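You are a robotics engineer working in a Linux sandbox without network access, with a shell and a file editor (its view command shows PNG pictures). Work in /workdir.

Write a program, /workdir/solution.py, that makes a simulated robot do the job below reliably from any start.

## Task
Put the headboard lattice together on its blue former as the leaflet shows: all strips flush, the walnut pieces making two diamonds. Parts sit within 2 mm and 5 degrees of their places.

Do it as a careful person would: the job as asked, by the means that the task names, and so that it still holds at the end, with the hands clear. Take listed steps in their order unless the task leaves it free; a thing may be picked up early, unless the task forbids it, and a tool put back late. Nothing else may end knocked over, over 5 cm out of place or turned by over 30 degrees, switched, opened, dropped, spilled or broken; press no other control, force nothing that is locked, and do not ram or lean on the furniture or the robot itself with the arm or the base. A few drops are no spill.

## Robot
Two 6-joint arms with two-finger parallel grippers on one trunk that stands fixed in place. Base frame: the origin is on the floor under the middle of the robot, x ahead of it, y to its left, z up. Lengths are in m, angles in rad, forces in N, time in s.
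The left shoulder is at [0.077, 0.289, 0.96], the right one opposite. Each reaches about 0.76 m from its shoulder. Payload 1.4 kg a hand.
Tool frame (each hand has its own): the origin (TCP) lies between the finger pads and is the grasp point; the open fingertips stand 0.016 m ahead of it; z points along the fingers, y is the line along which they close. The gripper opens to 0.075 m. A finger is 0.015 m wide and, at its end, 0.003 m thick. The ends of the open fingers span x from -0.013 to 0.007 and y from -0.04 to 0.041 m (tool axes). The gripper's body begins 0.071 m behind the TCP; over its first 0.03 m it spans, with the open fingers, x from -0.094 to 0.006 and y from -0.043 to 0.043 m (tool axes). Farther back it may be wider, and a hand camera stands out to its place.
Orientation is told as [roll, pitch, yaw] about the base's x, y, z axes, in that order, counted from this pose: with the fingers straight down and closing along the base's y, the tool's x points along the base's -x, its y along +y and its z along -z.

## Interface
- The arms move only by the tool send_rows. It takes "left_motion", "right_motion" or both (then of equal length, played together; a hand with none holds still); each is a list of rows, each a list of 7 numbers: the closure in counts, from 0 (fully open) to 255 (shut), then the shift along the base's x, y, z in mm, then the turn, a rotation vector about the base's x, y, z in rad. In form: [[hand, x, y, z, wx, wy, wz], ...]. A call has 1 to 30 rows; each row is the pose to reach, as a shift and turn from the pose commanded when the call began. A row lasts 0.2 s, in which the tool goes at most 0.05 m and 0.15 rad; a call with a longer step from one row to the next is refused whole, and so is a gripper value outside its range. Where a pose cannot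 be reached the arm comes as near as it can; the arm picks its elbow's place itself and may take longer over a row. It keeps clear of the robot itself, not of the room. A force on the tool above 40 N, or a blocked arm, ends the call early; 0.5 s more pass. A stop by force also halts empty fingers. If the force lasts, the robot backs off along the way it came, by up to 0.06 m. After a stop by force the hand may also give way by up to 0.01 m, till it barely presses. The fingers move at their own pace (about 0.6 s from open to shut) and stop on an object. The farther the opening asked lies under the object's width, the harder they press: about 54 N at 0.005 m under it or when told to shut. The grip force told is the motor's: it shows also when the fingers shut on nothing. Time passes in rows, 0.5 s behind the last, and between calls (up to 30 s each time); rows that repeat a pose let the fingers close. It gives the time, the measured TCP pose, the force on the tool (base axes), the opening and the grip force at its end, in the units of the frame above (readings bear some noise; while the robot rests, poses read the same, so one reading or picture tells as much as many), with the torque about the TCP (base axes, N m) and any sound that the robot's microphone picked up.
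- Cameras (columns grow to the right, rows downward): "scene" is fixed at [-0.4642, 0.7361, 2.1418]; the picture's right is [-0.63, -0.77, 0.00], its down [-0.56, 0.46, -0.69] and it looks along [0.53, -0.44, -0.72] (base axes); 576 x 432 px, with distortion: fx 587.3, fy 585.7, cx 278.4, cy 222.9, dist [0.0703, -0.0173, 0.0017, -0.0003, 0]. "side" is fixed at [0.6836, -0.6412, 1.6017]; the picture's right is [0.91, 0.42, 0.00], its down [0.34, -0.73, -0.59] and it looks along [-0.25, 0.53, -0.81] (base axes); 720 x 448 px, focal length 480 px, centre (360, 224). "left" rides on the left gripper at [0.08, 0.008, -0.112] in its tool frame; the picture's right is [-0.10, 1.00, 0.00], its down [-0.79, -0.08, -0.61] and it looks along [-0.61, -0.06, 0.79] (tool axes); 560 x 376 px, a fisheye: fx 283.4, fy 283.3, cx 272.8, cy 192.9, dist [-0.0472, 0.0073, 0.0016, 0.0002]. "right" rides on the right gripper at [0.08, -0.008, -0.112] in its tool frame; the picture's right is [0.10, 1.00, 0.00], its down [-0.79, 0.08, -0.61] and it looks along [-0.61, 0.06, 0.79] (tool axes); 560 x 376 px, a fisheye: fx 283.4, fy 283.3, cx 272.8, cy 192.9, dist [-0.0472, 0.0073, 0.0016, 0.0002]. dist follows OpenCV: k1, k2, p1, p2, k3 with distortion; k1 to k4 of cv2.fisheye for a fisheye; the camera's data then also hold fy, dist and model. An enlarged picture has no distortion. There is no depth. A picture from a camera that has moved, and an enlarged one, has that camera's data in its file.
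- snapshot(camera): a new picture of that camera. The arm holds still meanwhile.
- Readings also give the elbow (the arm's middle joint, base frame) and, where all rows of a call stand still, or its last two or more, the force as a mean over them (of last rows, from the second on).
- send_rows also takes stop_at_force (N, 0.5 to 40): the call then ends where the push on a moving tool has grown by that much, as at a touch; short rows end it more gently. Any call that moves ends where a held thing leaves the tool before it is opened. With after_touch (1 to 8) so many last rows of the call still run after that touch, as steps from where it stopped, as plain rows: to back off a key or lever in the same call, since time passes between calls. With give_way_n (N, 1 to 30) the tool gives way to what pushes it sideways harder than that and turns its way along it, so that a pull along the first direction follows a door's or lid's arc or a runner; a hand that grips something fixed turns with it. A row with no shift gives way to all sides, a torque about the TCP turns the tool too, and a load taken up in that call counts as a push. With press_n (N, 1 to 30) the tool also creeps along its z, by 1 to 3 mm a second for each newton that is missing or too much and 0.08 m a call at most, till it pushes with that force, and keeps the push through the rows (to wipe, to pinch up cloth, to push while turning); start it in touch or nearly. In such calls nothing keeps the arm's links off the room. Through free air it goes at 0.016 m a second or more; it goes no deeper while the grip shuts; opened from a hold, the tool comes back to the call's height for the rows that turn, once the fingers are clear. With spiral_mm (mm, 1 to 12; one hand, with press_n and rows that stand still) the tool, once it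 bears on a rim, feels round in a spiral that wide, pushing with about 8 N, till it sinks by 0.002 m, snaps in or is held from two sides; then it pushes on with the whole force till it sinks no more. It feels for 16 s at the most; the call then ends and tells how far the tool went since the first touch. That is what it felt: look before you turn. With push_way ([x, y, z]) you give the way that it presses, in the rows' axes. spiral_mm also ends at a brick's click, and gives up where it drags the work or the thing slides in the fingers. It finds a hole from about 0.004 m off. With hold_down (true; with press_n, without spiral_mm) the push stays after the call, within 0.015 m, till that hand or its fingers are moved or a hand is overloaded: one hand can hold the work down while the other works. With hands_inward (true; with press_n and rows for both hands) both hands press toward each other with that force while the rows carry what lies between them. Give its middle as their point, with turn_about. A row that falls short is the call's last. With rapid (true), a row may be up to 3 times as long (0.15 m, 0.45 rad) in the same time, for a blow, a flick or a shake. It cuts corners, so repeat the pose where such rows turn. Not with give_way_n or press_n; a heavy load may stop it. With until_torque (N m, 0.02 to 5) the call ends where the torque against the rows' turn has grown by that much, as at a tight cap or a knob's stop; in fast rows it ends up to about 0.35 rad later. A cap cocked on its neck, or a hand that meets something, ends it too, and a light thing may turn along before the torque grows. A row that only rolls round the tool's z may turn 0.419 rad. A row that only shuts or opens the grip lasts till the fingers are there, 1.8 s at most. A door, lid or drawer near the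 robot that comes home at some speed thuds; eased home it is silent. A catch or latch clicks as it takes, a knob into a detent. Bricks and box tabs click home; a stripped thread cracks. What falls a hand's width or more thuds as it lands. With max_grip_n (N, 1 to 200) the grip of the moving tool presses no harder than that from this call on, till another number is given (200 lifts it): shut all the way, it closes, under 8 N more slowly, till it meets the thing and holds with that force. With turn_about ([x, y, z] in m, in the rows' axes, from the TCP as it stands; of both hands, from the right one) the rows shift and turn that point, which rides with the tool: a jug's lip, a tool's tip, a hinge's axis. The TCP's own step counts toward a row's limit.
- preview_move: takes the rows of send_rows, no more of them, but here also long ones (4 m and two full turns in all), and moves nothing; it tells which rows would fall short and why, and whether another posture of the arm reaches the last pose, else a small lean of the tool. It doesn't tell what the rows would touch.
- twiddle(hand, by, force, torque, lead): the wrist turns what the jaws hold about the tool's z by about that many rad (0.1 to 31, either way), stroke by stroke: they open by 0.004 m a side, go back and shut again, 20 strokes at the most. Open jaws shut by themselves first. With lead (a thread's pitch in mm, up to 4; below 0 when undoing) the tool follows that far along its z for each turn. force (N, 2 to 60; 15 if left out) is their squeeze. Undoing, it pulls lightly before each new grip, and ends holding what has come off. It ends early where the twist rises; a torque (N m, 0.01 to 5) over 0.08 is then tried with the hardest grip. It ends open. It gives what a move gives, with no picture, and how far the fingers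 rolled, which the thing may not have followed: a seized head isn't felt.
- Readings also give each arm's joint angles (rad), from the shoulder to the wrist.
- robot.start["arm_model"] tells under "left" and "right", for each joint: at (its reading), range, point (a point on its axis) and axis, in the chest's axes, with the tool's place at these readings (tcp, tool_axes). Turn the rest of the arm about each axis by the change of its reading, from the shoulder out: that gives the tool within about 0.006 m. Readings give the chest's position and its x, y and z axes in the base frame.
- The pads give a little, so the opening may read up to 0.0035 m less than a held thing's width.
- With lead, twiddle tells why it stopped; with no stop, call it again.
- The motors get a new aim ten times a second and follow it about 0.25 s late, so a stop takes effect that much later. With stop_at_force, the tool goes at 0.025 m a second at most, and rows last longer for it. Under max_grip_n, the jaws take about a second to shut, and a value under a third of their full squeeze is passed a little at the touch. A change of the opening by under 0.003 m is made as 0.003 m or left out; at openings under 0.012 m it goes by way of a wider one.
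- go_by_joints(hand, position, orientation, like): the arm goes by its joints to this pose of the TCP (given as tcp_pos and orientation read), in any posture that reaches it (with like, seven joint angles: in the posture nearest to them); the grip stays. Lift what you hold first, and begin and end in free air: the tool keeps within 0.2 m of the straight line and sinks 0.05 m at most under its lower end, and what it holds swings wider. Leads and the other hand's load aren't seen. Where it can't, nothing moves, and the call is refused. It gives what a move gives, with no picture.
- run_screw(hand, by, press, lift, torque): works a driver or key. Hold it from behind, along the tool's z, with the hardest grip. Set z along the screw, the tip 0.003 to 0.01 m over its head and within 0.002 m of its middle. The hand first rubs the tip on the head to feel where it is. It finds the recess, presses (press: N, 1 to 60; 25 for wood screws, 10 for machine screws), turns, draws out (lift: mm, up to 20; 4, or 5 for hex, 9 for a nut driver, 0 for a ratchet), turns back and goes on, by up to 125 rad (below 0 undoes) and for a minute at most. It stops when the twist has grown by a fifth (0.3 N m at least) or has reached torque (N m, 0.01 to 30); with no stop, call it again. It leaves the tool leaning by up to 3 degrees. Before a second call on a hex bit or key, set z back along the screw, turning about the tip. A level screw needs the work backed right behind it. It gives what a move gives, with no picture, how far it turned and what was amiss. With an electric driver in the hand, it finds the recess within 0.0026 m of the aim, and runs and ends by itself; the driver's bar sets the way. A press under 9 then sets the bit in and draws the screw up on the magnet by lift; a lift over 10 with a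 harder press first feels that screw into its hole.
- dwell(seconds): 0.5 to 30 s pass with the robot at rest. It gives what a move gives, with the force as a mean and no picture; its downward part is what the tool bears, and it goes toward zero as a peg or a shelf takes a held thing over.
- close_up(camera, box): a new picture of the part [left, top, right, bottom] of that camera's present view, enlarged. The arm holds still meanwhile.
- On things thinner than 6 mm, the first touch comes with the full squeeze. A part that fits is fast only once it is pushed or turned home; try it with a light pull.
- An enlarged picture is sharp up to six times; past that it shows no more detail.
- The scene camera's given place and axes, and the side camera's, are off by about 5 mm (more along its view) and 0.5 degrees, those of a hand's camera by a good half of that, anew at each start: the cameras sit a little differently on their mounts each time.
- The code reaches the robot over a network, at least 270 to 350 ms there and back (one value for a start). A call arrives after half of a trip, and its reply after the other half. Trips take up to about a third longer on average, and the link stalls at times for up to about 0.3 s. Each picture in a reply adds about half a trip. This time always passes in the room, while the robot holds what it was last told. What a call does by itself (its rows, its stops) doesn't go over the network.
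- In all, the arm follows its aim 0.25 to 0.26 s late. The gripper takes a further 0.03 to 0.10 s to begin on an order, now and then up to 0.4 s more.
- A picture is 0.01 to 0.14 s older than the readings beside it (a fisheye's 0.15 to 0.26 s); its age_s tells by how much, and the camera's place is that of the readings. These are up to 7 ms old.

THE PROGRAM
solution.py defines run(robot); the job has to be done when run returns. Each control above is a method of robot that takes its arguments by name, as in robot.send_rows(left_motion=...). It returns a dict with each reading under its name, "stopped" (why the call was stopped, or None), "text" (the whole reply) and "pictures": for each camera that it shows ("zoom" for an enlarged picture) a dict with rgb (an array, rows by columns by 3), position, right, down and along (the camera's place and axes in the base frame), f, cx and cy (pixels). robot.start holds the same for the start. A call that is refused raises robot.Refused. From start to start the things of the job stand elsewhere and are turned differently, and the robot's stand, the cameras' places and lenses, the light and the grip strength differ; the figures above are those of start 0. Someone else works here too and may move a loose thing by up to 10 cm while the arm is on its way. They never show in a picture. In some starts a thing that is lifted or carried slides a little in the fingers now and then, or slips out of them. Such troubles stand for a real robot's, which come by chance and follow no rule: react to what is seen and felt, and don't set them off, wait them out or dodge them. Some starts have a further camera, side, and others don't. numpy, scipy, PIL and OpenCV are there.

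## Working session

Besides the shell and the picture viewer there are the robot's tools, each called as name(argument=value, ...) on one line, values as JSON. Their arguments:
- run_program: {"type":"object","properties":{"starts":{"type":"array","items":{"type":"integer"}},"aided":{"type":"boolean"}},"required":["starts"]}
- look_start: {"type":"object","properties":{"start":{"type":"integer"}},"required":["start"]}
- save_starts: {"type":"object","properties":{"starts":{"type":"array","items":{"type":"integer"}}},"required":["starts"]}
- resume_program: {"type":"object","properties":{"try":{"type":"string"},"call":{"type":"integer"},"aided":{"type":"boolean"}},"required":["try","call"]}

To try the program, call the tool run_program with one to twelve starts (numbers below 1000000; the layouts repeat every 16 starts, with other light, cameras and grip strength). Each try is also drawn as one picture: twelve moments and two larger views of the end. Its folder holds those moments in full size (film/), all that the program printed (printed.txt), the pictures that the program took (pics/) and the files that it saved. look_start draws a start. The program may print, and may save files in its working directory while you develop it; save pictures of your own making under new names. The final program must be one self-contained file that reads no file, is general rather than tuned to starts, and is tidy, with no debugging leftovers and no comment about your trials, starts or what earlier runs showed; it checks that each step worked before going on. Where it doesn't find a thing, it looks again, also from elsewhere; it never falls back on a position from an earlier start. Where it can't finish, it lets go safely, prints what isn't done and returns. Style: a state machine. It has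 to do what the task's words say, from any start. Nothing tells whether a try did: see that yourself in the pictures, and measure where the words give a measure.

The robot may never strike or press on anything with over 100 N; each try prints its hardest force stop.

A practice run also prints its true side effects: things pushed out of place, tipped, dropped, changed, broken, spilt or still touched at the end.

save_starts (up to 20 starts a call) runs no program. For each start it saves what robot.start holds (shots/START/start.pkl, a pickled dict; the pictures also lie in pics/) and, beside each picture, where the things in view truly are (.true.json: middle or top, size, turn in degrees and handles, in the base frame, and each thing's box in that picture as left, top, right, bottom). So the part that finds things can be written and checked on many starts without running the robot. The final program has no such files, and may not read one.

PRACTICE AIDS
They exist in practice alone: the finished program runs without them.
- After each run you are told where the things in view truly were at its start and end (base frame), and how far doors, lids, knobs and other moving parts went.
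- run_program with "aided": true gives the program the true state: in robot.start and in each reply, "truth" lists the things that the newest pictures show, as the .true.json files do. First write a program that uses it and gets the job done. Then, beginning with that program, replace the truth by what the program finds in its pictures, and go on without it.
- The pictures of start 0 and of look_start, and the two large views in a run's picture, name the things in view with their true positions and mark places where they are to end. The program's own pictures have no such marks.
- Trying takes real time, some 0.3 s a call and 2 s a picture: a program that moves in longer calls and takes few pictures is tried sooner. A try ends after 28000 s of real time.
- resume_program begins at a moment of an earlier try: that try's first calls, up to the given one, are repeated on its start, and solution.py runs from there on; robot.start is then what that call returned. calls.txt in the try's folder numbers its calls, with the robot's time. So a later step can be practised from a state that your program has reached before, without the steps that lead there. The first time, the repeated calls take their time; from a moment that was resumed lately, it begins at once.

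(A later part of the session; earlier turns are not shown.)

```bash
cd /workdir && cat src/a_geom.py src/b_shapes.py src/e_cal.py
```

```text
import collections
import contextlib
import enum
import functools
import itertools
import re
import types

import cv2
import numpy as np
from scipy.optimize import least_squares
from scipy.spatial import ConvexHull
from scipy.spatial.transform import Rotation

MM = 1e-3
DEG = np.pi / 180
X, Y, Z = np.eye(3)


class Trouble(Exception):
    """A step did not work out."""


# ---------------------------------------------------------------- geometry

def rot(vector):
    return cv2.Rodrigues(np.asarray(vector, float))[0]


def rotvec(matrix):
    return Rotation.from_matrix(matrix).as_rotvec()


def frame(turn=np.eye(3), place=(0, 0, 0)):
    pose = np.eye(4)
    pose[:3, :3], pose[:3, 3] = turn, place
    return pose


def shift(vector):
    return frame(place=vector)


def turn_about(vector, point=(0, 0, 0)):
    turn = rot(vector)
    return frame(turn, point - turn @ point)


def inv(pose):
    return frame(pose[:3, :3].T, -pose[:3, :3].T @ pose[:3, 3])


def apply(pose, points):
    return np.asarray(points) @ pose[:3, :3].T + pose[:3, 3]


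def unit(vectors):
    return vectors / (np.linalg.norm(vectors, axis=-1, keepdims=True) + 1e-12)


def angle_about(axis, start, end):
    """The turn about an axis that brings one direction toward another."""
    return np.arctan2(np.linalg.det([axis, start, end]), start @ end - (axis @ start) * (axis @ end))


def nearest_turn(matrix):
    left, _, right = np.linalg.svd(matrix)
    return left @ right


def gap(pose, goal):
    """The shift and the turn (six numbers) that lead from one pose to another."""
    return np.r_[goal[:3, 3] - pose[:3, 3], rotvec(goal[:3, :3] @ pose[:3, :3].T)]


def moved(pose, step):
    """The pose after such a shift and turn."""
    return frame(rot(step[3:]) @ pose[:3, :3], pose[:3, 3] + step[:3])


def apart(pose, other):
    """How far apart two poses are, with turns counted at a lever of 0.12 m."""
    step = gap(pose, other)
    return max(np.linalg.norm(step[:3]), 0.12 * np.linalg.norm(step[3:]))


def line(start, goal, pace):
    """Poses on the straight way to a goal, at most pace apart."""
    step, count = gap(start, goal), int(np.ceil(apart(start, goal) / pace - 1e-6))
    return [moved(start, step * (i + 1) / count) for i in range(count)]


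def level(place, yaw=0.0):
    return frame(rot(Z * yaw), place)


def yaw_of(pose):
    return np.arctan2(pose[1, 0], pose[0, 0])


def levelled(pose):
    return level(pose[:3, 3], yaw_of(pose))


def hand_pose(place, yaw=0.0, lean=0.0, roll=0.0):
    """Fingers down at a place, then rolled, leant forward and turned to a heading."""
    return frame(rot(Z * yaw) @ rot(-Y * lean) @ rot(X * roll) @ np.diag([-1.0, 1, -1]), place)


END_FOR_END = (np.eye(4), level((0, 0, 0), np.pi))



# ---------------------------------------------------------------- shapes (sizes in mm)

OTHER, BLUE, COMB, PALE, WALNUT, GREEN, HAND = range(7)
PITCH, NOTCH, HEIGHT = 70, 10.5, 20


class Shape:
    """Convex solids for casting rays at, and points along the edges for fitting."""

    def __init__(self):
        self.faces, self.stuff, self.corners = [], [], np.zeros((0, 3))
        self.points, self.ways = np.zeros((0, 3)), np.zeros((0, 3))

    def solid(self, corners, stuff):
        corners = np.array(corners, float) * MM
        faces = np.unique(ConvexHull(corners).equations.round(7), axis=0)
        self.faces.append(np.resize(faces, (8, 4)))
        self.stuff.append(stuff)
        self.corners = np.vstack([self.corners, corners])

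    def box(self, xs, ys, zs, stuff):
        self.solid(list(itertools.product(xs, ys, zs)), stuff)

    def outline(self, polygon, axis, low, high):
        """Adds the edges of a polygon drawn out along an axis; returns its corners."""
        a, b = (np.insert(np.array(polygon, float), axis, end, 1) for end in (low, high))
        for i in range(len(a)):
            for start, end in ((a[i - 1], a[i]), (b[i - 1], b[i]), (a[i], b[i])):
                length = np.linalg.norm(end - start)
                count = max(1, round((length - 2) / (1.3 if length < 7 else 2 if length < 30 else 3.2)))
                along = 1 + (length - 2) * (np.arange(count) + 0.5) / count
                way = (end - start) / length
                self.points = np.vstack([self.points, (start + along[:, None] * way) * MM])
                self.ways = np.vstack([self.ways, np.tile(way, (count, 1))])
        return np.vstack([a, b])


def teeth(length, notches, width):
    """From where to where the wood stands between evenly spaced notches."""
    middles = (np.arange(notches) - (notches - 1) / 2) * PITCH
    ends = np.r_[-length / 2, np.c_[middles - width / 2, middles + width / 2].ravel(), length / 2]
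    return ends.reshape(-1, 2)


def toothed(spans, root, tip, back):
    """The polygon of a comb-like profile."""
    zigzag = [p for a, b in spans for p in ((a, root), (a, tip), (b, tip), (b, root))]
    return [(spans[-1][1], back), (spans[0][0], back)] + zigzag[1:-1]


def strip_shape(length, notches, side):
    shape, spans, top = Shape(), teeth(length, notches, NOTCH), side * HEIGHT / 2
    shape.box((-length / 2, length / 2), (-5, 5), (-top, 0), PALE)
    for span in spans:
        shape.box(span, (-5, 5), (0, top), PALE)
    shape.outline(toothed(spans, 0, top, -top), 1, -5, 5)
    return shape


def diagonal_shape(length=84, width=8):
    shape, a, b = Shape(), length / 2, width / 2
    polygon = [(a, 0), (a - b, b), (b - a, b), (-a, 0), (b - a, -b), (a - b, -b)]
    shape.solid(shape.outline(polygon, 2, -HEIGHT / 2, HEIGHT / 2), WALNUT)
    return shape


def former_shape():
    """The origin is the middle of the plate's top; the combs lie at both ends of y."""
    shape, spans = Shape(), teeth(187.6, 3, 10.8)
    shape.solid(shape.outline([(-95, -180), (95, -180), (95, 180), (-95, 180)], 2, -24, 0), BLUE)
    for end in (1, -1):
        tip, root, back = end * 150.2, end * 165.5, end * 180
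        shape.box((spans[0][0], spans[-1][1]), (root, back), (0, 9), COMB)
        for span in spans:
            shape.box(span, (tip, root), (0, 9), COMB)
        shape.outline(toothed(spans, root, tip, back), 2, 0, 9)
    return shape


@functools.cache
def hand_shape(opening):
    """A little more than the gripper hides; the origin lies between the fingertips."""
    shape, half = Shape(), opening / MM / 2
    sections = [(1.5, -6.5, 4), (-20, -22.5, 8), (-75, -75, 32)]
    for side, part in itertools.product((1, -1), (sections[:2], sections[1:])):
        shape.solid([(x, side * (half + y), z) for z, back, thick in part
                     for x in (7.5, back) for y in (-1.5, thick)], HAND)
    shape.box((-95, 9), (-60, 60), (-130, -74), HAND)
    return shape


class Kind:
    """A sort of part; its attitudes are the (height, roll) in which it can rest."""

    def __init__(self, name, shape, length, width, bearing):
        self.name, self.shape, self.stuff = name, shape, shape.stuff[0]
        self.length, self.width, self.bearing = length * MM, width * MM, bearing * MM
        self.attitudes = [((width if face % 2 else HEIGHT) * MM, turn_about(-X * face * np.pi / 2))
                          for face in range(2 if self.stuff == WALNUT else 4)]


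LONG = Kind("long strip", strip_shape(330, 5, 1), 330, 10, 165)
SHORT = Kind("short strip", strip_shape(190, 3, -1), 190, 10, 70)
DIAGONAL = Kind("walnut piece", diagonal_shape(), 84, 8, 42)
FORMER = former_shape()


def face_toward(direction):
    """Which long side of a part (0 is its top) looks along a direction of its own frame."""
    return round(np.arctan2(-direction[1], direction[2]) / (np.pi / 2)) % 4


def cast(bodies, rays):
    """Distance, material and surface normal where rays from the origin first meet a body."""
    far = 9.0
    distance, stuff, normal = np.full(len(rays), far), np.zeros(len(rays), int), np.zeros_like(rays)
    for shape, pose in bodies:
        near = np.flatnonzero(pierce_box(shape.corners.min(0), shape.corners.max(0), pose, rays))
        if not len(near):
            continue
        faces = np.array(shape.faces)
        normals = faces[..., :3] @ pose[:3, :3].T
        slope = np.tensordot(rays[near], normals, (1, 2)) + 1e-12
        depth = (normals @ pose[:3, 3] - faces[..., 3]) / slope
        enter, leave = np.where(slope < 0, depth, -far), np.where(slope > 0, depth, far).min(2)
        face, enter = enter.argmax(2), enter.max(2)
        enter = np.where((enter > 0) & (enter < leave), enter, far)
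        solid = enter.argmin(1)
        rows = np.flatnonzero(enter.min(1) < distance[near])
        solid, hit = solid[rows], near[rows]
        distance[hit], stuff[hit] = enter[rows, solid], np.array(shape.stuff)[solid]
        normal[hit] = normals[solid, face[rows, solid]]
    return distance, stuff, normal


def pierce_box(low, high, pose, rays):
    origin, ways = inv(pose)[:3, 3], rays @ pose[:3, :3] + 1e-12
    a, b = (low - origin) / ways, (high - origin) / ways
    return np.minimum(a, b).max(1) <= np.maximum(a, b).min(1)


# ---------------------------------------------------------------- calibration

APEX = (5.5 * MM, 1.0 * MM, -1.5 * MM)    # what shows as a finger's tip, from its inner end


def fingertip_points(opening):
    return np.array([(APEX[0], side * (opening / 2 + APEX[1]), APEX[2]) for side in (1, -1)])


class Calibration:
    """Learns each arm's errors and the former's pose from sightings of the former."""

    def __init__(self, arms, former):
        self.arms, self.former, self.height = arms, former, former[2, 3]
        self.sightings, self.tips = [], {arm: [] for arm in arms}

    def add(self, arm, picture, fit):
        wrist = apply(inv(picture.pose) @ arm.pose, (0, 0, -0.12))
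        lever = np.eye(6)
        lever[:3, 3:] = np.cross(fit.seen[:3, 3] - wrist, np.eye(3))
        play = lever * np.repeat((0.6 * MM, 0.15 * DEG), 3)
        spread = 4 * np.linalg.inv(fit.information + np.eye(6)) + play @ play.T
        self.sightings.append((arm, arm.joints, arm.told, fit.seen, np.linalg.inv(np.linalg.cholesky(spread))))
        arm.cast_of_light = arm.cast_of_light + 0.5 * colour_cast(picture, fit.pose)
        self.learn_mount(arm, picture)
        self.solve()

    def learn_mount(self, arm, picture):
        """Shifts the camera on its mount until the fingertips show where they are."""
        points = fingertip_points(arm.reading("gripper_width"))
        for point, near in zip(points, arm.lens.project(apply(inv(arm.mount(arm.errors)), points))):
            pixel = spot_fingertip(picture, near)
            if pixel is not None:
                self.tips[arm].append((point, pixel))
        if self.tips[arm]:
            points, pixels = (np.array(column) for column in zip(*self.tips[arm]))

            def misses(offset):
                mount = frame(rot(arm.errors[13:16]), offset * MM) @ arm.told_mount
                return np.r_[(arm.lens.project(apply(inv(mount), points)) - pixels).ravel(), offset / 20]

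            arm.mount_shift = least_squares(misses, arm.mount_shift / MM, loss="soft_l1").x * MM

    def solve(self):
        def unpack(state):
            errors = dict(zip(self.arms, state[:-4].reshape(len(self.arms), -1) * DOUBT))
            return errors, level(state[-4:-1], state[-1])

        def misses(state):
            errors, former = unpack(state)
            terms = [state[:-4], [(state[-2] - self.height) / 0.01]]
            for arm, joints, told, seen, weight in self.sightings:
                camera = arm.correction(joints, errors[arm]) @ told @ arm.mount(errors[arm])
                terms.append(weight @ gap(inv(camera) @ former, seen))
            return np.concatenate(terms)

        state = np.r_[np.ravel([arm.errors / DOUBT for arm in self.arms]), self.former[:3, 3], yaw_of(self.former)]
        errors, self.former = unpack(least_squares(misses, state, method="lm", max_nfev=250).x)
        for arm in self.arms:
            arm.errors = errors[arm]
```

```bash
cd /workdir && cat src/h_plan.py
```

```text
# ---------------------------------------------------------------- planning

# Where a part can rest on the work so far, to be taken anew or by the other hand (in the former's frame).
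RESTS = {LONG: [level(np.array((x, 0, 19)) * MM, np.pi / 2) for x in (-35, 35)],
         SHORT: [level(np.array((-20, y, 30)) * MM) for y in (-105, -35, 35, 105)],
         DIAGONAL: [level(np.array((x + 20 * sx, y + 20 * sy, 30)) * MM, -sx * sy * 45 * DEG)
                    for x, sx in ((-70, 1), (0, -1)) for y in (-70, 0, 70) for sy in (1, -1)]}
LEANS = np.arange(-20, 41, 5) * DEG
PLATFORM_EDGE = np.array([0.162, 0.858])  # x and z of the front edge of the robot's own platform
BULK = np.array([(-25, 23, -72, 50), (-25, -23, -72, 50), (80, 0, -134, 36)]) * MM     # balls round gripper and camera
RAKE = 70 * MM                            # how far a part is raked
SLIDE = 34 * MM, 14 * MM                  # how far the finger that slides a part goes along the board's edge and away from it
HANDY_X = 0.47                            # where the arms reach all over the former
HOPELESS, DETOUR = np.inf, 2.0            # costs
# Beside the board the fingertips are to just clear its edge (mm, cost): farther out stand the bench's other things.
EDGE_COSTS = (-12, -1.5, 1.5, 9, 25), (3, 0, 0, 1, 0)


def cheapest(options):
    """The (cost, ...) tuple with the least cost."""
    return min(options, key=lambda option: option[0], default=(HOPELESS, None, None))


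class Grasp:
    """The hand's pose in a part's frame, before the fingers shut (approach) and after (hold).

    A skewed hand reaches farther; as its fingers shut, they tip a standing part or swing a lying one into line.
    """

    def __init__(self, kind, face, along, heading, lean, depth, skew=0.0):
        lying, across = face % 2, abs(np.sin(heading)) > 0.5
        top, self.width = (kind.width, HEIGHT * MM) if lying else (HEIGHT * MM, (PITCH - NOTCH) * MM if across else kind.width)
        self.opening = opening_for(self.width)
        if lying:
            self.opening = (self.opening - 3 * MM) / np.cos(skew) + 20 * MM * abs(np.tan(skew))
        elif not across:
            self.opening += 6 * MM + 8 * MM * abs(skew)
        point = np.array([along, 0, top / 2 - depth + 5.5 * MM * abs(np.sin(lean))])
        roll, turn = turn_about(X * face * np.pi / 2), turn_about((Z if lying else X) * skew, point)
        self.hold, self.approach = roll @ hand_pose(point, heading, lean), roll @ turn @ hand_pose(point, heading, lean)
        self.back = (roll @ turn)[:3, 2]
        self.cost = 0.3 * (lean / (35 * DEG) - 0.2) ** 2 + 0.3 * abs(along) / kind.length + 3 * abs(skew)

    def before(self, pose, distance):
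        """The hand's pose on its way to a part at this pose."""
        return pose @ shift(self.back * distance) @ self.approach


@functools.cache
def grasps(kind, face, shallow=False, skewed=False):
    """Ways to take a part by one of its four long sides; an upright long strip is taken by two notches."""
    if kind is LONG and face == 0:
        return [Grasp(kind, 0, along * MM, heading * DEG, lean, 9 * MM)
                for along in (-35, 35) for heading in (-90, 90) for lean in LEANS]
    depth, skews = (7.5, (30, 50)) if face % 2 else (9.5 if shallow or skewed or kind is SHORT else 13, (20, 35))
    tilts = itertools.product(LEANS[4::2], np.outer((1, -1), skews).ravel()) if skewed else itertools.product(LEANS, (0,))
    return [Grasp(kind, face, along * MM, heading, lean, depth * MM, skew * DEG) for lean, skew in tilts
            for along in ((0, -9, 9, -26, 26) if kind is DIAGONAL else (-35, 35)) for heading in (0, np.pi)]


def edge_points(bodies):
    return np.vstack([np.zeros((0, 3))] + [apply(pose, shape.points[::2]) for shape, pose in bodies])


def clearance(arm, pose, opening, points):
    """How near the hand and its camera come to any of some points."""
    local = apply(inv(pose), points[np.linalg.norm(points - pose[:3, 3], axis=1) < 0.2])
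    faces = np.array(hand_shape(round(opening, 3)).faces)
    hand = (np.tensordot(local, faces[..., :3], (1, 2)) + faces[..., 3]).max(2)
    camera = np.linalg.norm(local - arm.told_mount[:3, 3], axis=1) - 25 * MM
    return min(hand.min(initial=1), camera.min(initial=1))


def posture_cost(arm, pose):
    """The strain of a posture; it is hopeless where the hand would meet the robot's platform or its own upper arm."""
    cost = arm.strain(pose)
    joints = arm.solve(pose) if cost < 2 else None
    if joints is None or joints[2] - joints[3] > 2.35:
        return HOPELESS
    balls = apply(inv(arm.correction(joints, arm.errors)) @ pose, BULK[:, :3])
    if (np.linalg.norm(np.maximum(balls[:, ::2] - PLATFORM_EDGE, 0), axis=1) < BULK[:, 3]).any():
        return HOPELESS
    return cost + 1.5 * (joints[2] > 2.45 and -arm.sign * joints[5] > 1.7)


def pose_cost(arm, pose, opening, points):
    """How awkward it is for an arm to come down to a pose among obstacles."""
    cost = posture_cost(arm, pose) + arm.strain(shift(Z * 0.03) @ pose)
    if cost > 2 or (pose[:3, :3] @ arm.told_mount[:3, 3])[2] < 0.04:
        return HOPELESS
    room = clearance(arm, pose, opening, points)
    return cost + 2 * max(0, 1 - room / (6 * MM)) ** 2 if room > -1 * MM else HOPELESS


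class Planner:
    """Weighs the ways in which the arms can bring a part to a place."""

    def __init__(self, arms, scene, shunned):
        self.arms, self.scene, self.shunned = arms, scene, shunned
        self.lattice, self.assembly = edge_points(scene.bodies()[1:]), edge_points(scene.bodies())
        self.takings, self.rests, self.meetings, self.onwards = {}, {}, {}, {}

    def setting(self, load, at):
        """The cost of setting a held part down at a pose on the former, and that pose turned to suit the hand."""
        return cheapest((2 * pose_cost(load.arm, self.scene.former @ at @ turn @ load.hold, opening_for(load.width),
                                       self.lattice), at @ turn) for turn in END_FOR_END)

    def taking(self, kind, pose, skewed=False):
        """The (cost, arm, grasp) of each way to take the part that lies at a pose, the best first."""
        key = pose.tobytes(), skewed
        if key not in self.takings:
            others = [part.body for part in self.scene.loose if part.pose is not pose]
            points = np.vstack([self.assembly, edge_points(others)])
            sunk, ways = self.scene.sunk(kind, pose), []
            for arm, grasp in itertools.product(self.arms, grasps(kind, face_toward(pose[2]), sunk, skewed)):
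                hand = pose @ grasp.approach
                cost = grasp.cost + pose_cost(arm, hand, grasp.opening, points)
                if cost < HOPELESS:
                    cost += sum(max(0, 1 - apart(hand, other) / 0.08) for other in self.shunned)
                    cost += np.interp(self.edge_room(kind, pose, grasp) / MM, *EDGE_COSTS)
                    ways.append((cost, arm, grasp))
            self.takings[key] = sorted(ways, key=lambda way: way[0])
        return self.takings[key]

    def edge_room(self, kind, pose, grasp):
        """How far the fingertips stay from the board's edge, where they go down beside it for a lying part."""
        if face_toward(pose[2]) % 2 == 0 or not self.scene.sunk(kind, pose):
            return np.inf
        tips = apply(pose @ grasp.approach, np.outer((1, -1), Y * (grasp.opening / 2 + 4 * MM)))
        return self.scene.board.beyond(tips).min()

    def fetching(self, kind, pose, onward, skewed=False, bound=HOPELESS):
        """The best (cost, arm, grasp) for taking a part, if onward(load, bound) tells the cost of going on."""
        best = HOPELESS, None, None
        for cost, arm, grasp in self.taking(kind, pose, skewed):
            limit = min(best[0] - 0.1, bound) - cost
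            if limit > 0:
                best = cheapest([best, (cost + onward(Load(arm, kind, grasp.hold, grasp.width), limit), arm, grasp)])
        return best

    def resting(self, load, place):
        """The best (cost, pose on the former) for putting a held part down on its way to a place."""
        if place not in self.rests:
            self.rests[place] = [(self.fetching(place.kind, self.scene.former @ at,
                                                lambda again, _: self.setting(again, place.pose)[0])[0], at)
                                 for at in RESTS[place.kind]]
        best = HOPELESS, None
        for onward, at in sorted(self.rests[place], key=lambda rest: rest[0]):
            if onward < best[0] - 0.1:
                cost, at = self.setting(load, at)
                best = cheapest([best, (onward + cost / 2, at)])
        return best

    def setting_aside(self, load):
        """A pose in the former's frame, on it or on a free part of the board, at which a held part can be laid down."""
        scene, kind, board = self.scene, load.kind, self.scene.board
        height, roll = kind.attitudes[load.face % len(kind.attitudes)][0], turn_about(-X * load.face * np.pi / 2)
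        taken, spots = edge_points([(FORMER, scene.former)] + [part.body for part in scene.loose]), []
        for x, y, yaw in itertools.product(*(np.arange(-half, half, 0.03) for half in board.half), range(0, 180, 45)):
            pose = board.pose @ level((x, y, height / 2), yaw * DEG)
            room = (np.abs(apply(inv(pose), taken)[:, :2]) - (kind.length / 2, 0)).max(1).min()
            if room > 0.025 and board.beyond(apply(pose, kind.shape.corners)).max() < -0.005 and not scene.on_former(pose):
                spots.append(inv(scene.former) @ pose)
        spots += [shift(Z * (height - HEIGHT * MM) / 2) @ at for at in RESTS[kind]]
        options = (self.setting(load, spot @ roll) for spot in spots)
        cost, at = cheapest((cost + 3 * abs((scene.former @ at)[1, 3]), at) for cost, at in options)
        if cost == HOPELESS:
            raise Trouble(f"there is nowhere to lay the {kind.name} down")
        return at

    def meeting(self, load, place):
        """The best (cost, part's pose in the air, grasp) for the other hand to take a part a quarter turn round."""
        key = load.arm, load.hold.tobytes(), place
        if key not in self.meetings:
            taker, solids = other_arm(self.arms, load.arm), hand_shape(load.width + 0.012).corners.reshape(-1, 8, 1, 3)
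            giver = apply(load.hold, np.linspace(solids, solids.swapaxes(1, 2), 8).reshape(-1, 3))
            faces = (1, 3) if load.face == 2 else (0, 2) if load.kind is DIAGONAL else (0,)
            best = HOPELESS, None, None
            for grasp in sorted((grasp for face in faces for grasp in grasps(load.kind, face)), key=lambda g: g.cost):
                room = clearance(taker, grasp.hold, grasp.opening, giver)
                cost = grasp.cost + max(0, 1 - room / (15 * MM))
                if room > 4 * MM and cost < best[0] - 0.2:
                    cost += self.onward(taker, grasp, place) / 3
                    trysts = self.trysts(load, taker, grasp) if cost < best[0] - 0.2 else ()
                    best = cheapest([best, *((cost + strain, pose, grasp) for strain, pose in trysts)])
            self.meetings[key] = best
        return self.meetings[key]

    def onward(self, arm, grasp, place):
        """The cost of going on with a part that has been handed over."""
        if (arm, grasp, place) not in self.onwards:
            load = Load(arm, place.kind, grasp.hold, grasp.width)
            self.onwards[arm, grasp, place] = min(self.routing(load, place)[0], 3 * DETOUR) if load.face == 0 else 0
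        return self.onwards[arm, grasp, place]

    def trysts(self, load, taker, grasp):
        """The (strain, part's pose) for places in the air where both hands come from above."""
        up = unit(-load.hold[:3, 2] - grasp.hold[:3, 2])
        side = unit(np.cross(up, X))
        tilt = frame(np.array([np.cross(side, up), side, up]))
        height = self.scene.former[2, 3] + 0.08 + load.kind.length / 3
        for x, y, yaw in itertools.product((0.33, 0.4), (-0.06, 0, 0.06), range(0, 360, 20)):
            pose = level((x, y, height), yaw * DEG) @ tilt
            if load.arm.sign * (pose @ load.hold)[1, 2] < -0.2:
                strain = posture_cost(load.arm, pose @ load.hold)
                if strain < 1:
                    yield strain + sum(posture_cost(taker, grasp.before(pose, back)) for back in (0, 0.04)), pose

    def routing(self, load, place, bound=HOPELESS):
        """The best (cost, state, where) for a held part's next step toward a place."""
        if load.face != 0:
            cost, *where = self.meeting(load, place) if bound > 2.5 * DETOUR else (HOPELESS,)
            return 2 * DETOUR + cost, State.HAND_OVER, where
        cost, at = self.setting(load, place.pose)
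        if min(cost, bound) <= DETOUR:
            return cost, State.SEAT, at
        detour, rest = self.resting(load, place)
        return cheapest([(cost, State.SEAT, at), (DETOUR + detour, State.LAY_DOWN, rest)])

    def choice(self, parts, places):
        """The best (cost, part, place, arm, grasp); the easy ways are tried before the others."""
        best, farthest = (HOPELESS, None, None, None, None), max(part.pose[0, 3] for part in parts)
        for bound, skewed in ((1, False), (2 * DETOUR, False), (2 * DETOUR, True), (HOPELESS, False), (HOPELESS, True)):
            for (rank, place), part in itertools.product(enumerate(places), parts):
                handicap = 0.2 * rank + 20 * (farthest - part.pose[0, 3]) * (part.kind is LONG)
                limit = min(bound, best[0] - 0.1) - handicap
                if limit > 0:
                    cost, *way = self.fetching(part.kind, part.pose, lambda load, rest: self.routing(load, place, rest)[0],
                                               skewed, limit)
                    best = cheapest([best, (cost + handicap, part, place, *way)])
            if best[0] < bound:
                break
        return best

    def nudging(self, part, strokes, opening):
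        """The best (cost, arm, hand's pose in the part's levelled frame, way) among strokes of the fingers."""
        others = [other for other in self.scene.loose if other is not part]
        points, options = edge_points(self.scene.bodies() + [part.body] + [other.body for other in others]), []
        for arm in self.arms:
            for cost, hand, way in strokes(part, arm):
                hand = shift(part.pose[:3, 3] + Z * 7 * MM * abs(hand[2, 0])) @ hand
                cost += pose_cost(arm, hand, opening, points) + posture_cost(arm, shift(way) @ hand)
                cost += sum(np.linalg.norm(gap(shift(way * share) @ part.pose, other.pose)[:3]) < part.kind.length * 0.75
                            for share in (0.4, 0.8) for other in others)
                options.append((cost, arm, inv(levelled(part.pose)) @ hand, way))
        best = cheapest(options)
        return best if best[0] < HOPELESS else None

    def slides(self, part, _):
        """A part that lies close beside the board is pushed by one end, along the edge and away from it.

        Only a finger's pad grips well enough to take that end aside, so the open hand tilts the other finger clear.
        """
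        board, middle = self.scene.board, part.pose[:3, 3]
        outward, foot = board.outward(middle), -Z * part.kind.width / 2
        if board.beyond(part.corners).min() > -4 * MM:
            for end, heading, lean in itertools.product((1, -1), (-90, 90), LEANS):
                along = end * levelled(part.pose)[:3, 0]
                point = -along * (part.kind.length / 2 + 9 * MM)
                aside = max(0, 17.5 * MM - board.beyond(middle) - point @ outward)
                hand = (shift(foot + point + outward * aside) @ turn_about(np.cross(along, Z) * 12 * DEG)
                        @ hand_pose(along * WIDE / 2, yaw_of(part.pose) + heading * DEG, lean))
                yield abs(lean) + 50 * aside + (hand[:3, 0] @ outward < 0), hand, along * SLIDE[0] + outward * SLIDE[1]

    def rakes(self, part, arm):
        """A far part is raked toward the arm by one end, so that it also turns to suit."""
        middle, bearing = part.pose[:3, 3], arm.bearing(part.pose[:3, 3])
        outward, foot = rot(Z * bearing) @ X, -Z * part.kind.attitudes[part.lying][0] / 2
        for end, beyond, twist, lean in itertools.product((1, -1), (25, 35), (0, 90, -90), range(10, 55, 5)):
            point = foot + end * levelled(part.pose)[:3, 0] * part.kind.length * 0.3 + outward * beyond * MM
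            hand = hand_pose(point, bearing, lean * DEG) @ turn_about(Z * twist * DEG)
            yield lean / 60 - beyond / 50 + 10 * self.scene.board.beyond(middle + point), hand, -outward * (RAKE + beyond * MM)

    def backing(self, distance):
        """The best (cost, arm, pose) for the open fingers to stand before the former's near side, and push it back."""
        points, former = edge_points(self.scene.bodies() + [part.body for part in self.scene.loose]), self.scene.former
        poses = [hand_pose((-0.118, 0, -12 * MM), heading, lean * DEG)
                 for heading, leans in ((0, range(20, 45, 5)), (np.pi, range(-20, 5, 5))) for lean in leans]
        return cheapest((pose_cost(arm, former @ pose, WIDE, points) + posture_cost(arm, former @ shift(X * distance) @ pose), arm, pose)
                        for arm in self.arms for pose in poses)

    def room_for(self, goal, margin):
        """Whether the former can be slid straight to a pose without pushing a loose part or crowding it."""
        for part in self.scene.loose:
            points = edge_points([part.body])
            gaps = [np.max(np.abs(apply(inv(pose), points)[:, :2]) - (0.095, 0.18), 1).min()
                    for pose in [self.scene.former, *line(self.scene.former, goal, 0.01)]]
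            needed = margin + 10 * MM * (part.kind is LONG)
            if gaps[0] > -5 * MM and (min(gaps) < min(gaps[0] - MM, 5 * MM) or gaps[-1] < min(gaps[0] - MM, needed)):
                return False
        return True

    def nearer(self, margin):
        """A pose of the former that is well nearer to the robot and free, or None."""
        former = self.scene.former
        goals = (shift((-x, y * MM, 0)) @ former for x in np.arange(former[0, 3] - HANDY_X, 0.047, -0.01)
                 for y in sorted(range(-36, 37, 4), key=abs))
        return next((goal for goal in goals if self.room_for(goal, margin)), None)

    def handle(self, goal):
        """The best (cost, place, arm, grasp) for holding a part that is in place while the former slides."""
        options = []
        for place in self.scene.filled:
            if place.kind is not DIAGONAL:
                points = edge_points(self.scene.bodies(without=place)[1:] + [part.body for part in self.scene.loose])
                for arm, grasp in itertools.product(self.arms, grasps(place.kind, 0)):
                    hand = place.pose @ grasp.hold
                    cost = grasp.cost + 10 * abs(hand[1, 3]) + posture_cost(arm, goal @ hand)
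                    if cost < 2:
                        cost += pose_cost(arm, self.scene.former @ hand, opening_for(grasp.width), points)
                        options.append((cost, place, arm, grasp))
        return cheapest(options)
```

```bash
cd /workdir && cat src/c_vision.py
```

```text
# ---------------------------------------------------------------- vision

# log(red / green) and log(blue / green) of each material
CHROMA = {BLUE: (-0.27, 0.22), COMB: (0.21, -0.21), PALE: (0.02, -0.115),
          WALNUT: (0.22, -0.15), GREEN: (-0.17, -0.05), HAND: (-0.02, 0.02)}
SHEEN = np.array([-0.13, 0.17])            # how far the walnut's chroma can fade where it is dark
BOARD_BRIGHTNESS = 4.85                   # log(green) to which the exposure is evened out
FISHEYE_FOCAL = 283


class Lens:
    """A hand camera's fisheye, or the plain lens of an enlarged picture."""

    def __init__(self, data):
        self.fisheye = data.get("model") == "fisheye"
        self.focal = np.array([data["f"], data.get("fy", data["f"])])
        self.centre = np.array([data["cx"], data["cy"]]) - 0.5 * self.fisheye
        self.series = np.r_[data["dist"][3::-1], 1] if self.fisheye else None

    def project(self, points):
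        if not self.fisheye:
            return points[..., :2] / np.maximum(points[..., 2:], 1e-6) * self.focal + self.centre
        radius = np.hypot(points[..., 0], points[..., 1]) + 1e-12
        angle = np.arctan2(radius, points[..., 2])
        bent = angle * np.polyval(self.series, angle ** 2)
        return points[..., :2] * (bent / radius)[..., None] * self.focal + self.centre


class Picture:
    """A hand camera's picture, with the camera's pose and what the gripper hides."""

    def __init__(self, rgb, lens, pose, hand, cast_of_light):
        self.rgb, self.lens, self.pose, self.hand = rgb, lens, pose, hand
        self.colour = cv2.GaussianBlur(rgb.astype(np.float32), (0, 0), 0.7)
        red, green, blue = np.moveaxis(np.log(self.colour + 8), 2, 0)
        tone = np.dstack([red - green - cast_of_light[0], blue - green - cast_of_light[1], green])
        glare = np.clip((self.colour[..., :2].min(2, keepdims=True) - 230) / 15, 0, 1)
        tone[..., :2] += glare * (CHROMA[PALE] - tone[..., :2])
        board = tone[np.abs(tone[..., :2] - CHROMA[GREEN]).max(2) < 0.07, 2]
        if len(board) > 0.03 * green.size:
            tone[..., 2] -= np.clip(np.percentile(board, 75) - BOARD_BRIGHTNESS, -0.3, 0.5)
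        self.tone = tone.astype(np.float32)
        lit = cv2.blur(self.colour.max(2), (3, 3)) > 3
        self.lit = cv2.erode(lit.astype(np.uint8), np.ones((7, 7)), borderValue=0)

    def local(self, bodies):
        """Bodies in the camera's frame."""
        return [(shape, inv(self.pose) @ pose) for shape, pose in bodies]

    @staticmethod
    def read(image, pixels):
        flat = pixels.reshape(-1, pixels.shape[-2], 2).astype(np.float32)
        values = cv2.remap(image, flat, None, cv2.INTER_LINEAR, borderMode=cv2.BORDER_REPLICATE)
        return values.reshape(pixels.shape[:-1] + image.shape[2:])

    def in_view(self, points):
        return (points[..., 2] > 0.02) & (self.read(self.lit, self.lens.project(points)) > 0)

    def plan_view(self, points, known=()):
        """The tones at a grid of points, and what the gripper and known bodies show there."""
        points = apply(inv(self.pose), points)
        stuff = cast(self.local([self.hand, *known]), unit(points.reshape(-1, 3)))[1].reshape(points.shape[:-1])
        return self.read(self.tone, self.lens.project(points)), np.where(self.in_view(points), stuff, HAND)


def materials(tone):
    """The chance of each material for pixels of these tones."""
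    chroma, score = tone[..., :2], np.full(tone.shape[:-1] + (7,), -4.5, np.float32)
    faded = np.clip((chroma - CHROMA[WALNUT]) @ SHEEN / (SHEEN @ SHEEN), 0, np.clip((4.7 - tone[..., 2]) / 0.8, 0, 1))
    for stuff, centre in {**CHROMA, WALNUT: CHROMA[WALNUT] + faded[..., None] * SHEEN}.items():
        score[..., stuff] = -((chroma - centre) ** 2).sum(-1) / (2 * 0.05 ** 2)
    score[..., COMB] -= 6 * np.maximum(4.4 - tone[..., 2], 0)
    score[..., PALE] -= 6 * np.maximum(3.9 - tone[..., 2], 0)
    score[..., WALNUT] -= 8 * np.maximum(tone[..., 2] - 4.6, 0)
    score[..., HAND] -= 10 * np.maximum(tone[..., 2] - 5.3, 0)
    chance = np.exp(score - score.max(-1, keepdims=True))
    return chance / chance.sum(-1, keepdims=True)


class Edges:
    """The points of a model's edges that should show in a picture."""

    def __init__(self, picture, bodies, others, every):
        points = np.vstack([apply(pose, shape.points[::every]) for shape, pose in bodies])
        ways = np.vstack([shape.ways[::every] @ pose[:3, :3].T for shape, pose in bodies])
        keep = picture.in_view(points[None])[0]
        points, ways = points[keep], ways[keep]
        distance = np.linalg.norm(points, axis=1)
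        across = np.cross(unit(points), ways)
        pixel = distance / picture.lens.focal[0]
        aside = unit(across) * pixel[:, None]
        before, after = (cast(bodies + others, unit(points + side * aside)) for side in (-1, 1))
        nearest = np.minimum(before[0], after[0])
        keep = ((nearest > distance - 0.8 * MM - 3 * pixel) & (nearest < distance + 10 * MM)
                & (np.linalg.norm(across, axis=1) > 0.3) & (before[1] != HAND) & (after[1] != HAND)
                & ((before[1] != after[1]) | ((before[2] * after[2]).sum(1) < 0.9)))
        self.points, self.before, self.after = points[keep], before[1][keep], after[1][keep]
        self.brighter = np.round((after[2] - before[2])[keep] @ picture.pose[2, :3])
        self.pixels = picture.lens.project(self.points)
        flow = np.stack([picture.lens.project(self.points + 1e-5 * axis) - self.pixels
                         for axis in np.eye(3)], -1) / 1e-5
        self.along = unit(np.einsum("nij,nj->ni", flow, ways[keep]))
        normal = self.along[:, ::-1] * (-1, 1)
        rate = np.einsum("ni,nij->nj", normal, flow)
        side = np.sign((rate * across[keep]).sum(1))[:, None]
        self.normal, self.rate = normal * side, rate * side

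    def search(self, picture, radius):
        """How far off (px) the picture has each edge, and how sure that is."""
        close = radius < 6
        step = 0.5 if close else 1.0
        band = round(np.clip(radius / 3, 2, 5) / step)
        reach = int(radius / step) + band
        offsets = np.arange(-reach, reach + 1) * step
        lines = self.pixels[:, None] + offsets[:, None] * self.normal[:, None]
        lines = lines + np.multiply.outer((-1.2, 0, 1.2), self.along[:, None])
        chance = materials(picture.read(picture.tone, lines).mean(0))
        chance[..., WALNUT] += chance[..., COMB]
        colour = picture.read(picture.colour, lines).mean(0)
        rows, inner = np.arange(len(colour)), np.arange(band, len(offsets) - band)
        first, second = chance[rows, :, self.before], chance[rows, :, self.after]
        first, second = (np.where(self.before[:, None] == OTHER, 1 - second, first),
                         np.where(self.after[:, None] == OTHER, 1 - first, second))

        def means(values):
            total = np.cumsum(np.pad(values, ((0, 0), (1, 0))), 1) / band
            return total[:, inner] - total[:, inner - band], total[:, inner + band + 1] - total[:, inner + 1]

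        change = -np.subtract(*means(second - first)) / 2
        lighter = -np.subtract(*means(np.log(colour[..., 1] + 8))) * self.brighter[:, None]
        crease = np.minimum(*means(first)) * np.where(self.brighter[:, None], np.clip(lighter / 0.4, 0, 1), 0.3 * close)
        score = np.where((self.before == self.after)[:, None], crease, 0.1 * close + np.clip(change, 0, 1))
        slope = np.linalg.norm(np.gradient(colour, step, axis=1), axis=2)
        peak = (slope[:, inner] >= slope[:, inner - 1]) & (slope[:, inner] > slope[:, inner + 1])
        contrast = np.minimum(slope[:, inner] / (colour[:, inner].mean(2) + 15) / 0.06, 1)
        score = score * contrast * peak * np.exp(-0.5 * (offsets[inner] / radius) ** 2)
        best, score = inner[score.argmax(1)], score.max(1)
        a, b, c = (slope[rows, best + k] for k in (-1, 0, 1))
        found = offsets[best] + step * np.clip((a - c) / (2 * (a - 2 * b + c) - 1e-9), -1, 1)
        return found, np.where(score > 0.06, np.minimum(2 * score, 1), 0)


class Fit:
    """Moves a rigid group of (shape, pose in the group) until its edges lie on the picture's.

    doubt tells how far off the guess may be (shift and turn along the group's own axes),
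    radius how far to search at first, in pixels of the fisheye.
    """

    def __init__(self, picture, group, guess, doubt, others=(), radius=12):
        others = picture.local([picture.hand, *others])
        start = pose = inv(picture.pose) @ guess
        axes = np.kron(np.eye(2), start[:3, :3])
        prior = axes @ np.diag(np.asarray(doubt, float) ** -2) @ axes.T
        self.pose, self.quality, self.count = guess, 0.0, 0
        widest = radius * picture.lens.focal[0] / FISHEYE_FOCAL
        tolerance = 1 if picture.lens.fisheye else np.clip(0.6 * MM * picture.lens.focal[0] / np.linalg.norm(start[:3, 3]), 1.5, 3)
        for radius in np.geomspace(widest, 1 + tolerance, int(np.log(widest) / 0.45) + 1):
            every = 2 if radius > 6 and group[0][0] is not DIAGONAL.shape else 1
            edges = Edges(picture, [(shape, pose @ at) for shape, at in group], others, every)
            if len(edges.points) < 8:
                return
            found, sure = edges.search(picture, radius)
            rates = np.c_[edges.rate, np.cross(edges.points - pose[:3, 3], edges.rate)]
            step = np.zeros(6)
            for scale in np.geomspace(radius, max(0.4, radius / 6), 6):
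                weight = sure / (1 + ((rates @ step - found) / scale) ** 2) ** 2 / (2 * scale) ** 2
                self.information = rates.T @ (rates * weight[:, None])
                step = np.linalg.solve(self.information + prior,
                                       rates.T @ (weight * found) - prior @ gap(start, pose))
            pose = moved(pose, step)
        clear = (edges.before != edges.after) | (edges.brighter != 0)
        self.seen, self.pose = pose, picture.pose @ pose
        self.spread = axes.T @ np.linalg.inv(self.information + prior) @ axes
        good = (sure * (np.abs(rates @ step - found) < tolerance))[clear]
        self.count, self.quality = good.sum(), good.sum() / max(clear.sum(), 8)
        self.pixels, self.good = edges.pixels[clear], good  # DEV


def grid_around(middle, half, cell):
    steps = np.arange(-half, half + cell / 2, cell)
    return np.stack(np.meshgrid(steps, steps, [0.0]), -1)[:, :, 0] + middle


def best_matches(evidence, grid, template, yaws, size, count):
    """The level poses at which template(along, across) agrees best with a plan view."""
    cell = grid[0, 1, 0] - grid[0, 0, 0]
    steps = np.arange(-round(size / cell), round(size / cell) + 1) * cell
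    xs, ys = np.meshgrid(steps, steps)
    best, heading = np.full(evidence.shape, -np.inf, np.float32), np.zeros(evidence.shape)
    for yaw in yaws:
        kernel = template(np.abs(xs * np.cos(yaw) + ys * np.sin(yaw)), np.abs(ys * np.cos(yaw) - xs * np.sin(yaw)))
        score = cv2.filter2D(evidence.astype(np.float32), -1, kernel.astype(np.float32), borderType=cv2.BORDER_CONSTANT)
        heading[score > best] = yaw
        best = np.maximum(best, score)
    matches = []
    for _ in range(count):
        at = np.unravel_index(best.argmax(), best.shape)
        matches.append((float(best[at]), level(grid[at], heading[at])))
        local = np.abs(apply(inv(matches[-1][1]), grid))
        best[(local[..., 0] < 0.7 * size) & (local[..., 1] < 12 * MM)] = -np.inf
    return matches


def spot_former(picture, height):
    """A rough pose of the former, or None; its plate is much bluer than the rest, in whatever light."""
    grid = grid_around(np.array([0.5, 0.0, height]), 0.5, 5 * MM)
    tone, stuff = picture.plan_view(grid)
    blueness, visible = tone[..., 1] - tone[..., 0], stuff != HAND
    blueness -= np.median(blueness[visible & (grid[..., 0] > 0.25)])

    def template(x, y):
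        inside = (x < 0.095) & (y < 0.15)
        return inside / inside.sum()

    evidence = np.clip((blueness - 0.2) / 0.08, -0.5, 1) * visible
    score, pose = best_matches(evidence, grid, template, np.arange(-90, 90, 4) * DEG, 0.18, 1)[0]
    return pose if score > 0.3 else None


def colour_cast(picture, former):
    """How much the plate's colour in a picture differs from the expected one."""
    points = apply(inv(picture.pose) @ former, grid_around(np.zeros(3), 0.08, 0.008))
    tones, colours = (picture.read(image, picture.lens.project(points)) for image in (picture.tone, picture.colour))
    blueness = np.where(picture.in_view(points), tones[..., 1] - tones[..., 0], -1)
    plate = tones[(blueness > np.percentile(blueness, 80) - 0.15) & (colours.max(-1) < 250)]
    return np.median(plate[:, :2], 0) - CHROMA[BLUE] if len(plate) > 30 else np.zeros(2)


def spot_board(picture, point):
    """Points of the green board that show around a point at its height."""
    grid = grid_around(point, 0.24, 2 * MM)
    tone, stuff = picture.plan_view(grid)
    green = ((materials(tone)[..., GREEN] > 0.5) & (stuff != HAND)).astype(np.uint8)
    _, labels, stats, _ = cv2.connectedComponentsWithStats(cv2.morphologyEx(green, cv2.MORPH_OPEN, np.ones((5, 5))))
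    return grid[(labels > 0) & (stats[labels, cv2.CC_STAT_AREA] > 400), :2]


def spot_parts(picture, kind, middle, half, known):
    """Rough poses of bars of this kind's size and colour within a square."""
    grid = grid_around(middle, half, 2.5 * MM)
    tone, stuff = picture.plan_view(grid, known)
    evidence = materials(tone)[..., kind.stuff] * ~np.isin(stuff, (HAND, COMB, kind.stuff))
    if kind.stuff == PALE:
        evidence *= np.clip((tone[..., 2] - 4.7) / 0.3, 0, 1)

    def template(along, across):
        bar = (along < kind.length / 2) & (across < 4 * MM)
        flanks = (along < kind.length / 2) & (across > 15 * MM) & (across < 22 * MM)
        beyond = (along > kind.length / 2 + 8 * MM) & (along < kind.length / 2 + 25 * MM) & (across < 4 * MM)
        return bar / bar.sum() - 0.7 * flanks / flanks.sum() - 0.5 * beyond / beyond.sum()

    yaws = np.arange(-np.pi / 2, np.pi / 2, 8 * MM / kind.length)
    matches = best_matches(evidence, grid, template, yaws, kind.length / 2 + 25 * MM, 12)
    return [pose for score, pose in matches if score > 0.2]


def fit_loose(picture, kind, guess, known):
    """Fits a part that may stand on the board or the bench, or lean from one to the other."""
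    doubt = (0.01, 0.008, 0.008, 0.05, 0.1, 0.1) if kind is DIAGONAL else (0.01, 0.008, 0.008, 0.03, 0.03, 0.05)
    return Fit(picture, [(kind.shape, np.eye(4))], guess, doubt, known)


def likeliest(fits):
    """The best fit; a part is more likely to stand as it was laid out."""
    return max(fits, key=lambda fit: fit.quality + np.interp(fit.pose[2, 2], (-1, 0, 1), (-0.1, 0, 0.05)))


def end_marks(picture, kind, pose, known):
    """For each end of a part, how clearly its wood stops there (about 1), or nan where that is hidden."""
    marks, bodies = [], [*known, (kind.shape, pose)]
    for side in (1, -1):
        points = np.array([[(side * (kind.length / 2 + along * MM), y * MM, z * MM) for y in (-2, 2) for z in (-8, 0, 8)]
                           for along in (-14, -10, -6, 5, 8, 11)])
        tone, stuff = picture.plan_view(apply(pose, points), bodies)
        chance = materials(tone)
        wood = chance[..., kind.stuff] + chance[..., COMB]
        inner, outer = wood[:3][stuff[:3] == kind.stuff], wood[3:][~np.isin(stuff[3:], (HAND, COMB, kind.stuff))]
        marks.append(inner.mean() - outer.mean() if min(len(inner), len(outer)) > 2 else np.nan)
    return np.array(marks)


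def find_parts(picture, kind, middle, half, known, rises=(0.0,)):
    """The fits of the whole parts of a kind, in whatever attitude, that lie around a point or on these levels above it."""
    fits, eye, share = [], picture.pose[:3, 3], 0.5 if kind is DIAGONAL else 1
    for spot in spot_parts(picture, kind, middle + Z * (np.mean(rises) + share * HEIGHT * MM), half, known):
        tries = []
        for rise, (height, roll) in itertools.product(rises, kind.attitudes):
            floor = middle[2] + rise
            place = eye + (spot[:3, 3] - eye) * (floor + share * height - eye[2]) / (spot[2, 3] - eye[2])
            guess = level((*place[:2], floor + height / 2), yaw_of(spot)) @ roll
            tries.append(fit_loose(picture, kind, guess, known))
        best = likeliest(tries)
        fresh = all(np.linalg.norm(gap(fit.pose, best.pose)[:3]) > 0.01 for fit in fits)
        marks = np.nan_to_num(end_marks(picture, kind, best.pose, known), nan=0.3 * (len(rises) > 1))
        if fresh and best.quality > 0.42 and (marks > 0.9 - 0.8 * best.quality).all():
            fits.append(best)
    return fits


def spot_fingertip(picture, near):
    """The pixel of a dark fingertip that points up the picture before the blue plate, or None."""
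    steps = np.arange(-22, 22, 0.25)
    pixels = np.stack(np.meshgrid(steps, steps), -1) + near
    blue = picture.read(picture.colour, pixels)[..., 2]
    dark, light = np.percentile(blue, (2, 60))
    _, labels = cv2.connectedComponents((blue < dark + 0.4 * (light - dark)).astype(np.uint8))
    rows, columns = np.nonzero(labels == np.bincount(labels[-1][labels[-1] > 0], minlength=2)[1:].argmax() + 1)
    if light < 1.8 * dark or len(rows) < 400 or rows.min() < 8:
        return None
    top = rows < rows.min() + 12
    return pixels[rows[top], columns[top]].mean(0) if np.ptp(columns[top]) < 40 else None
```

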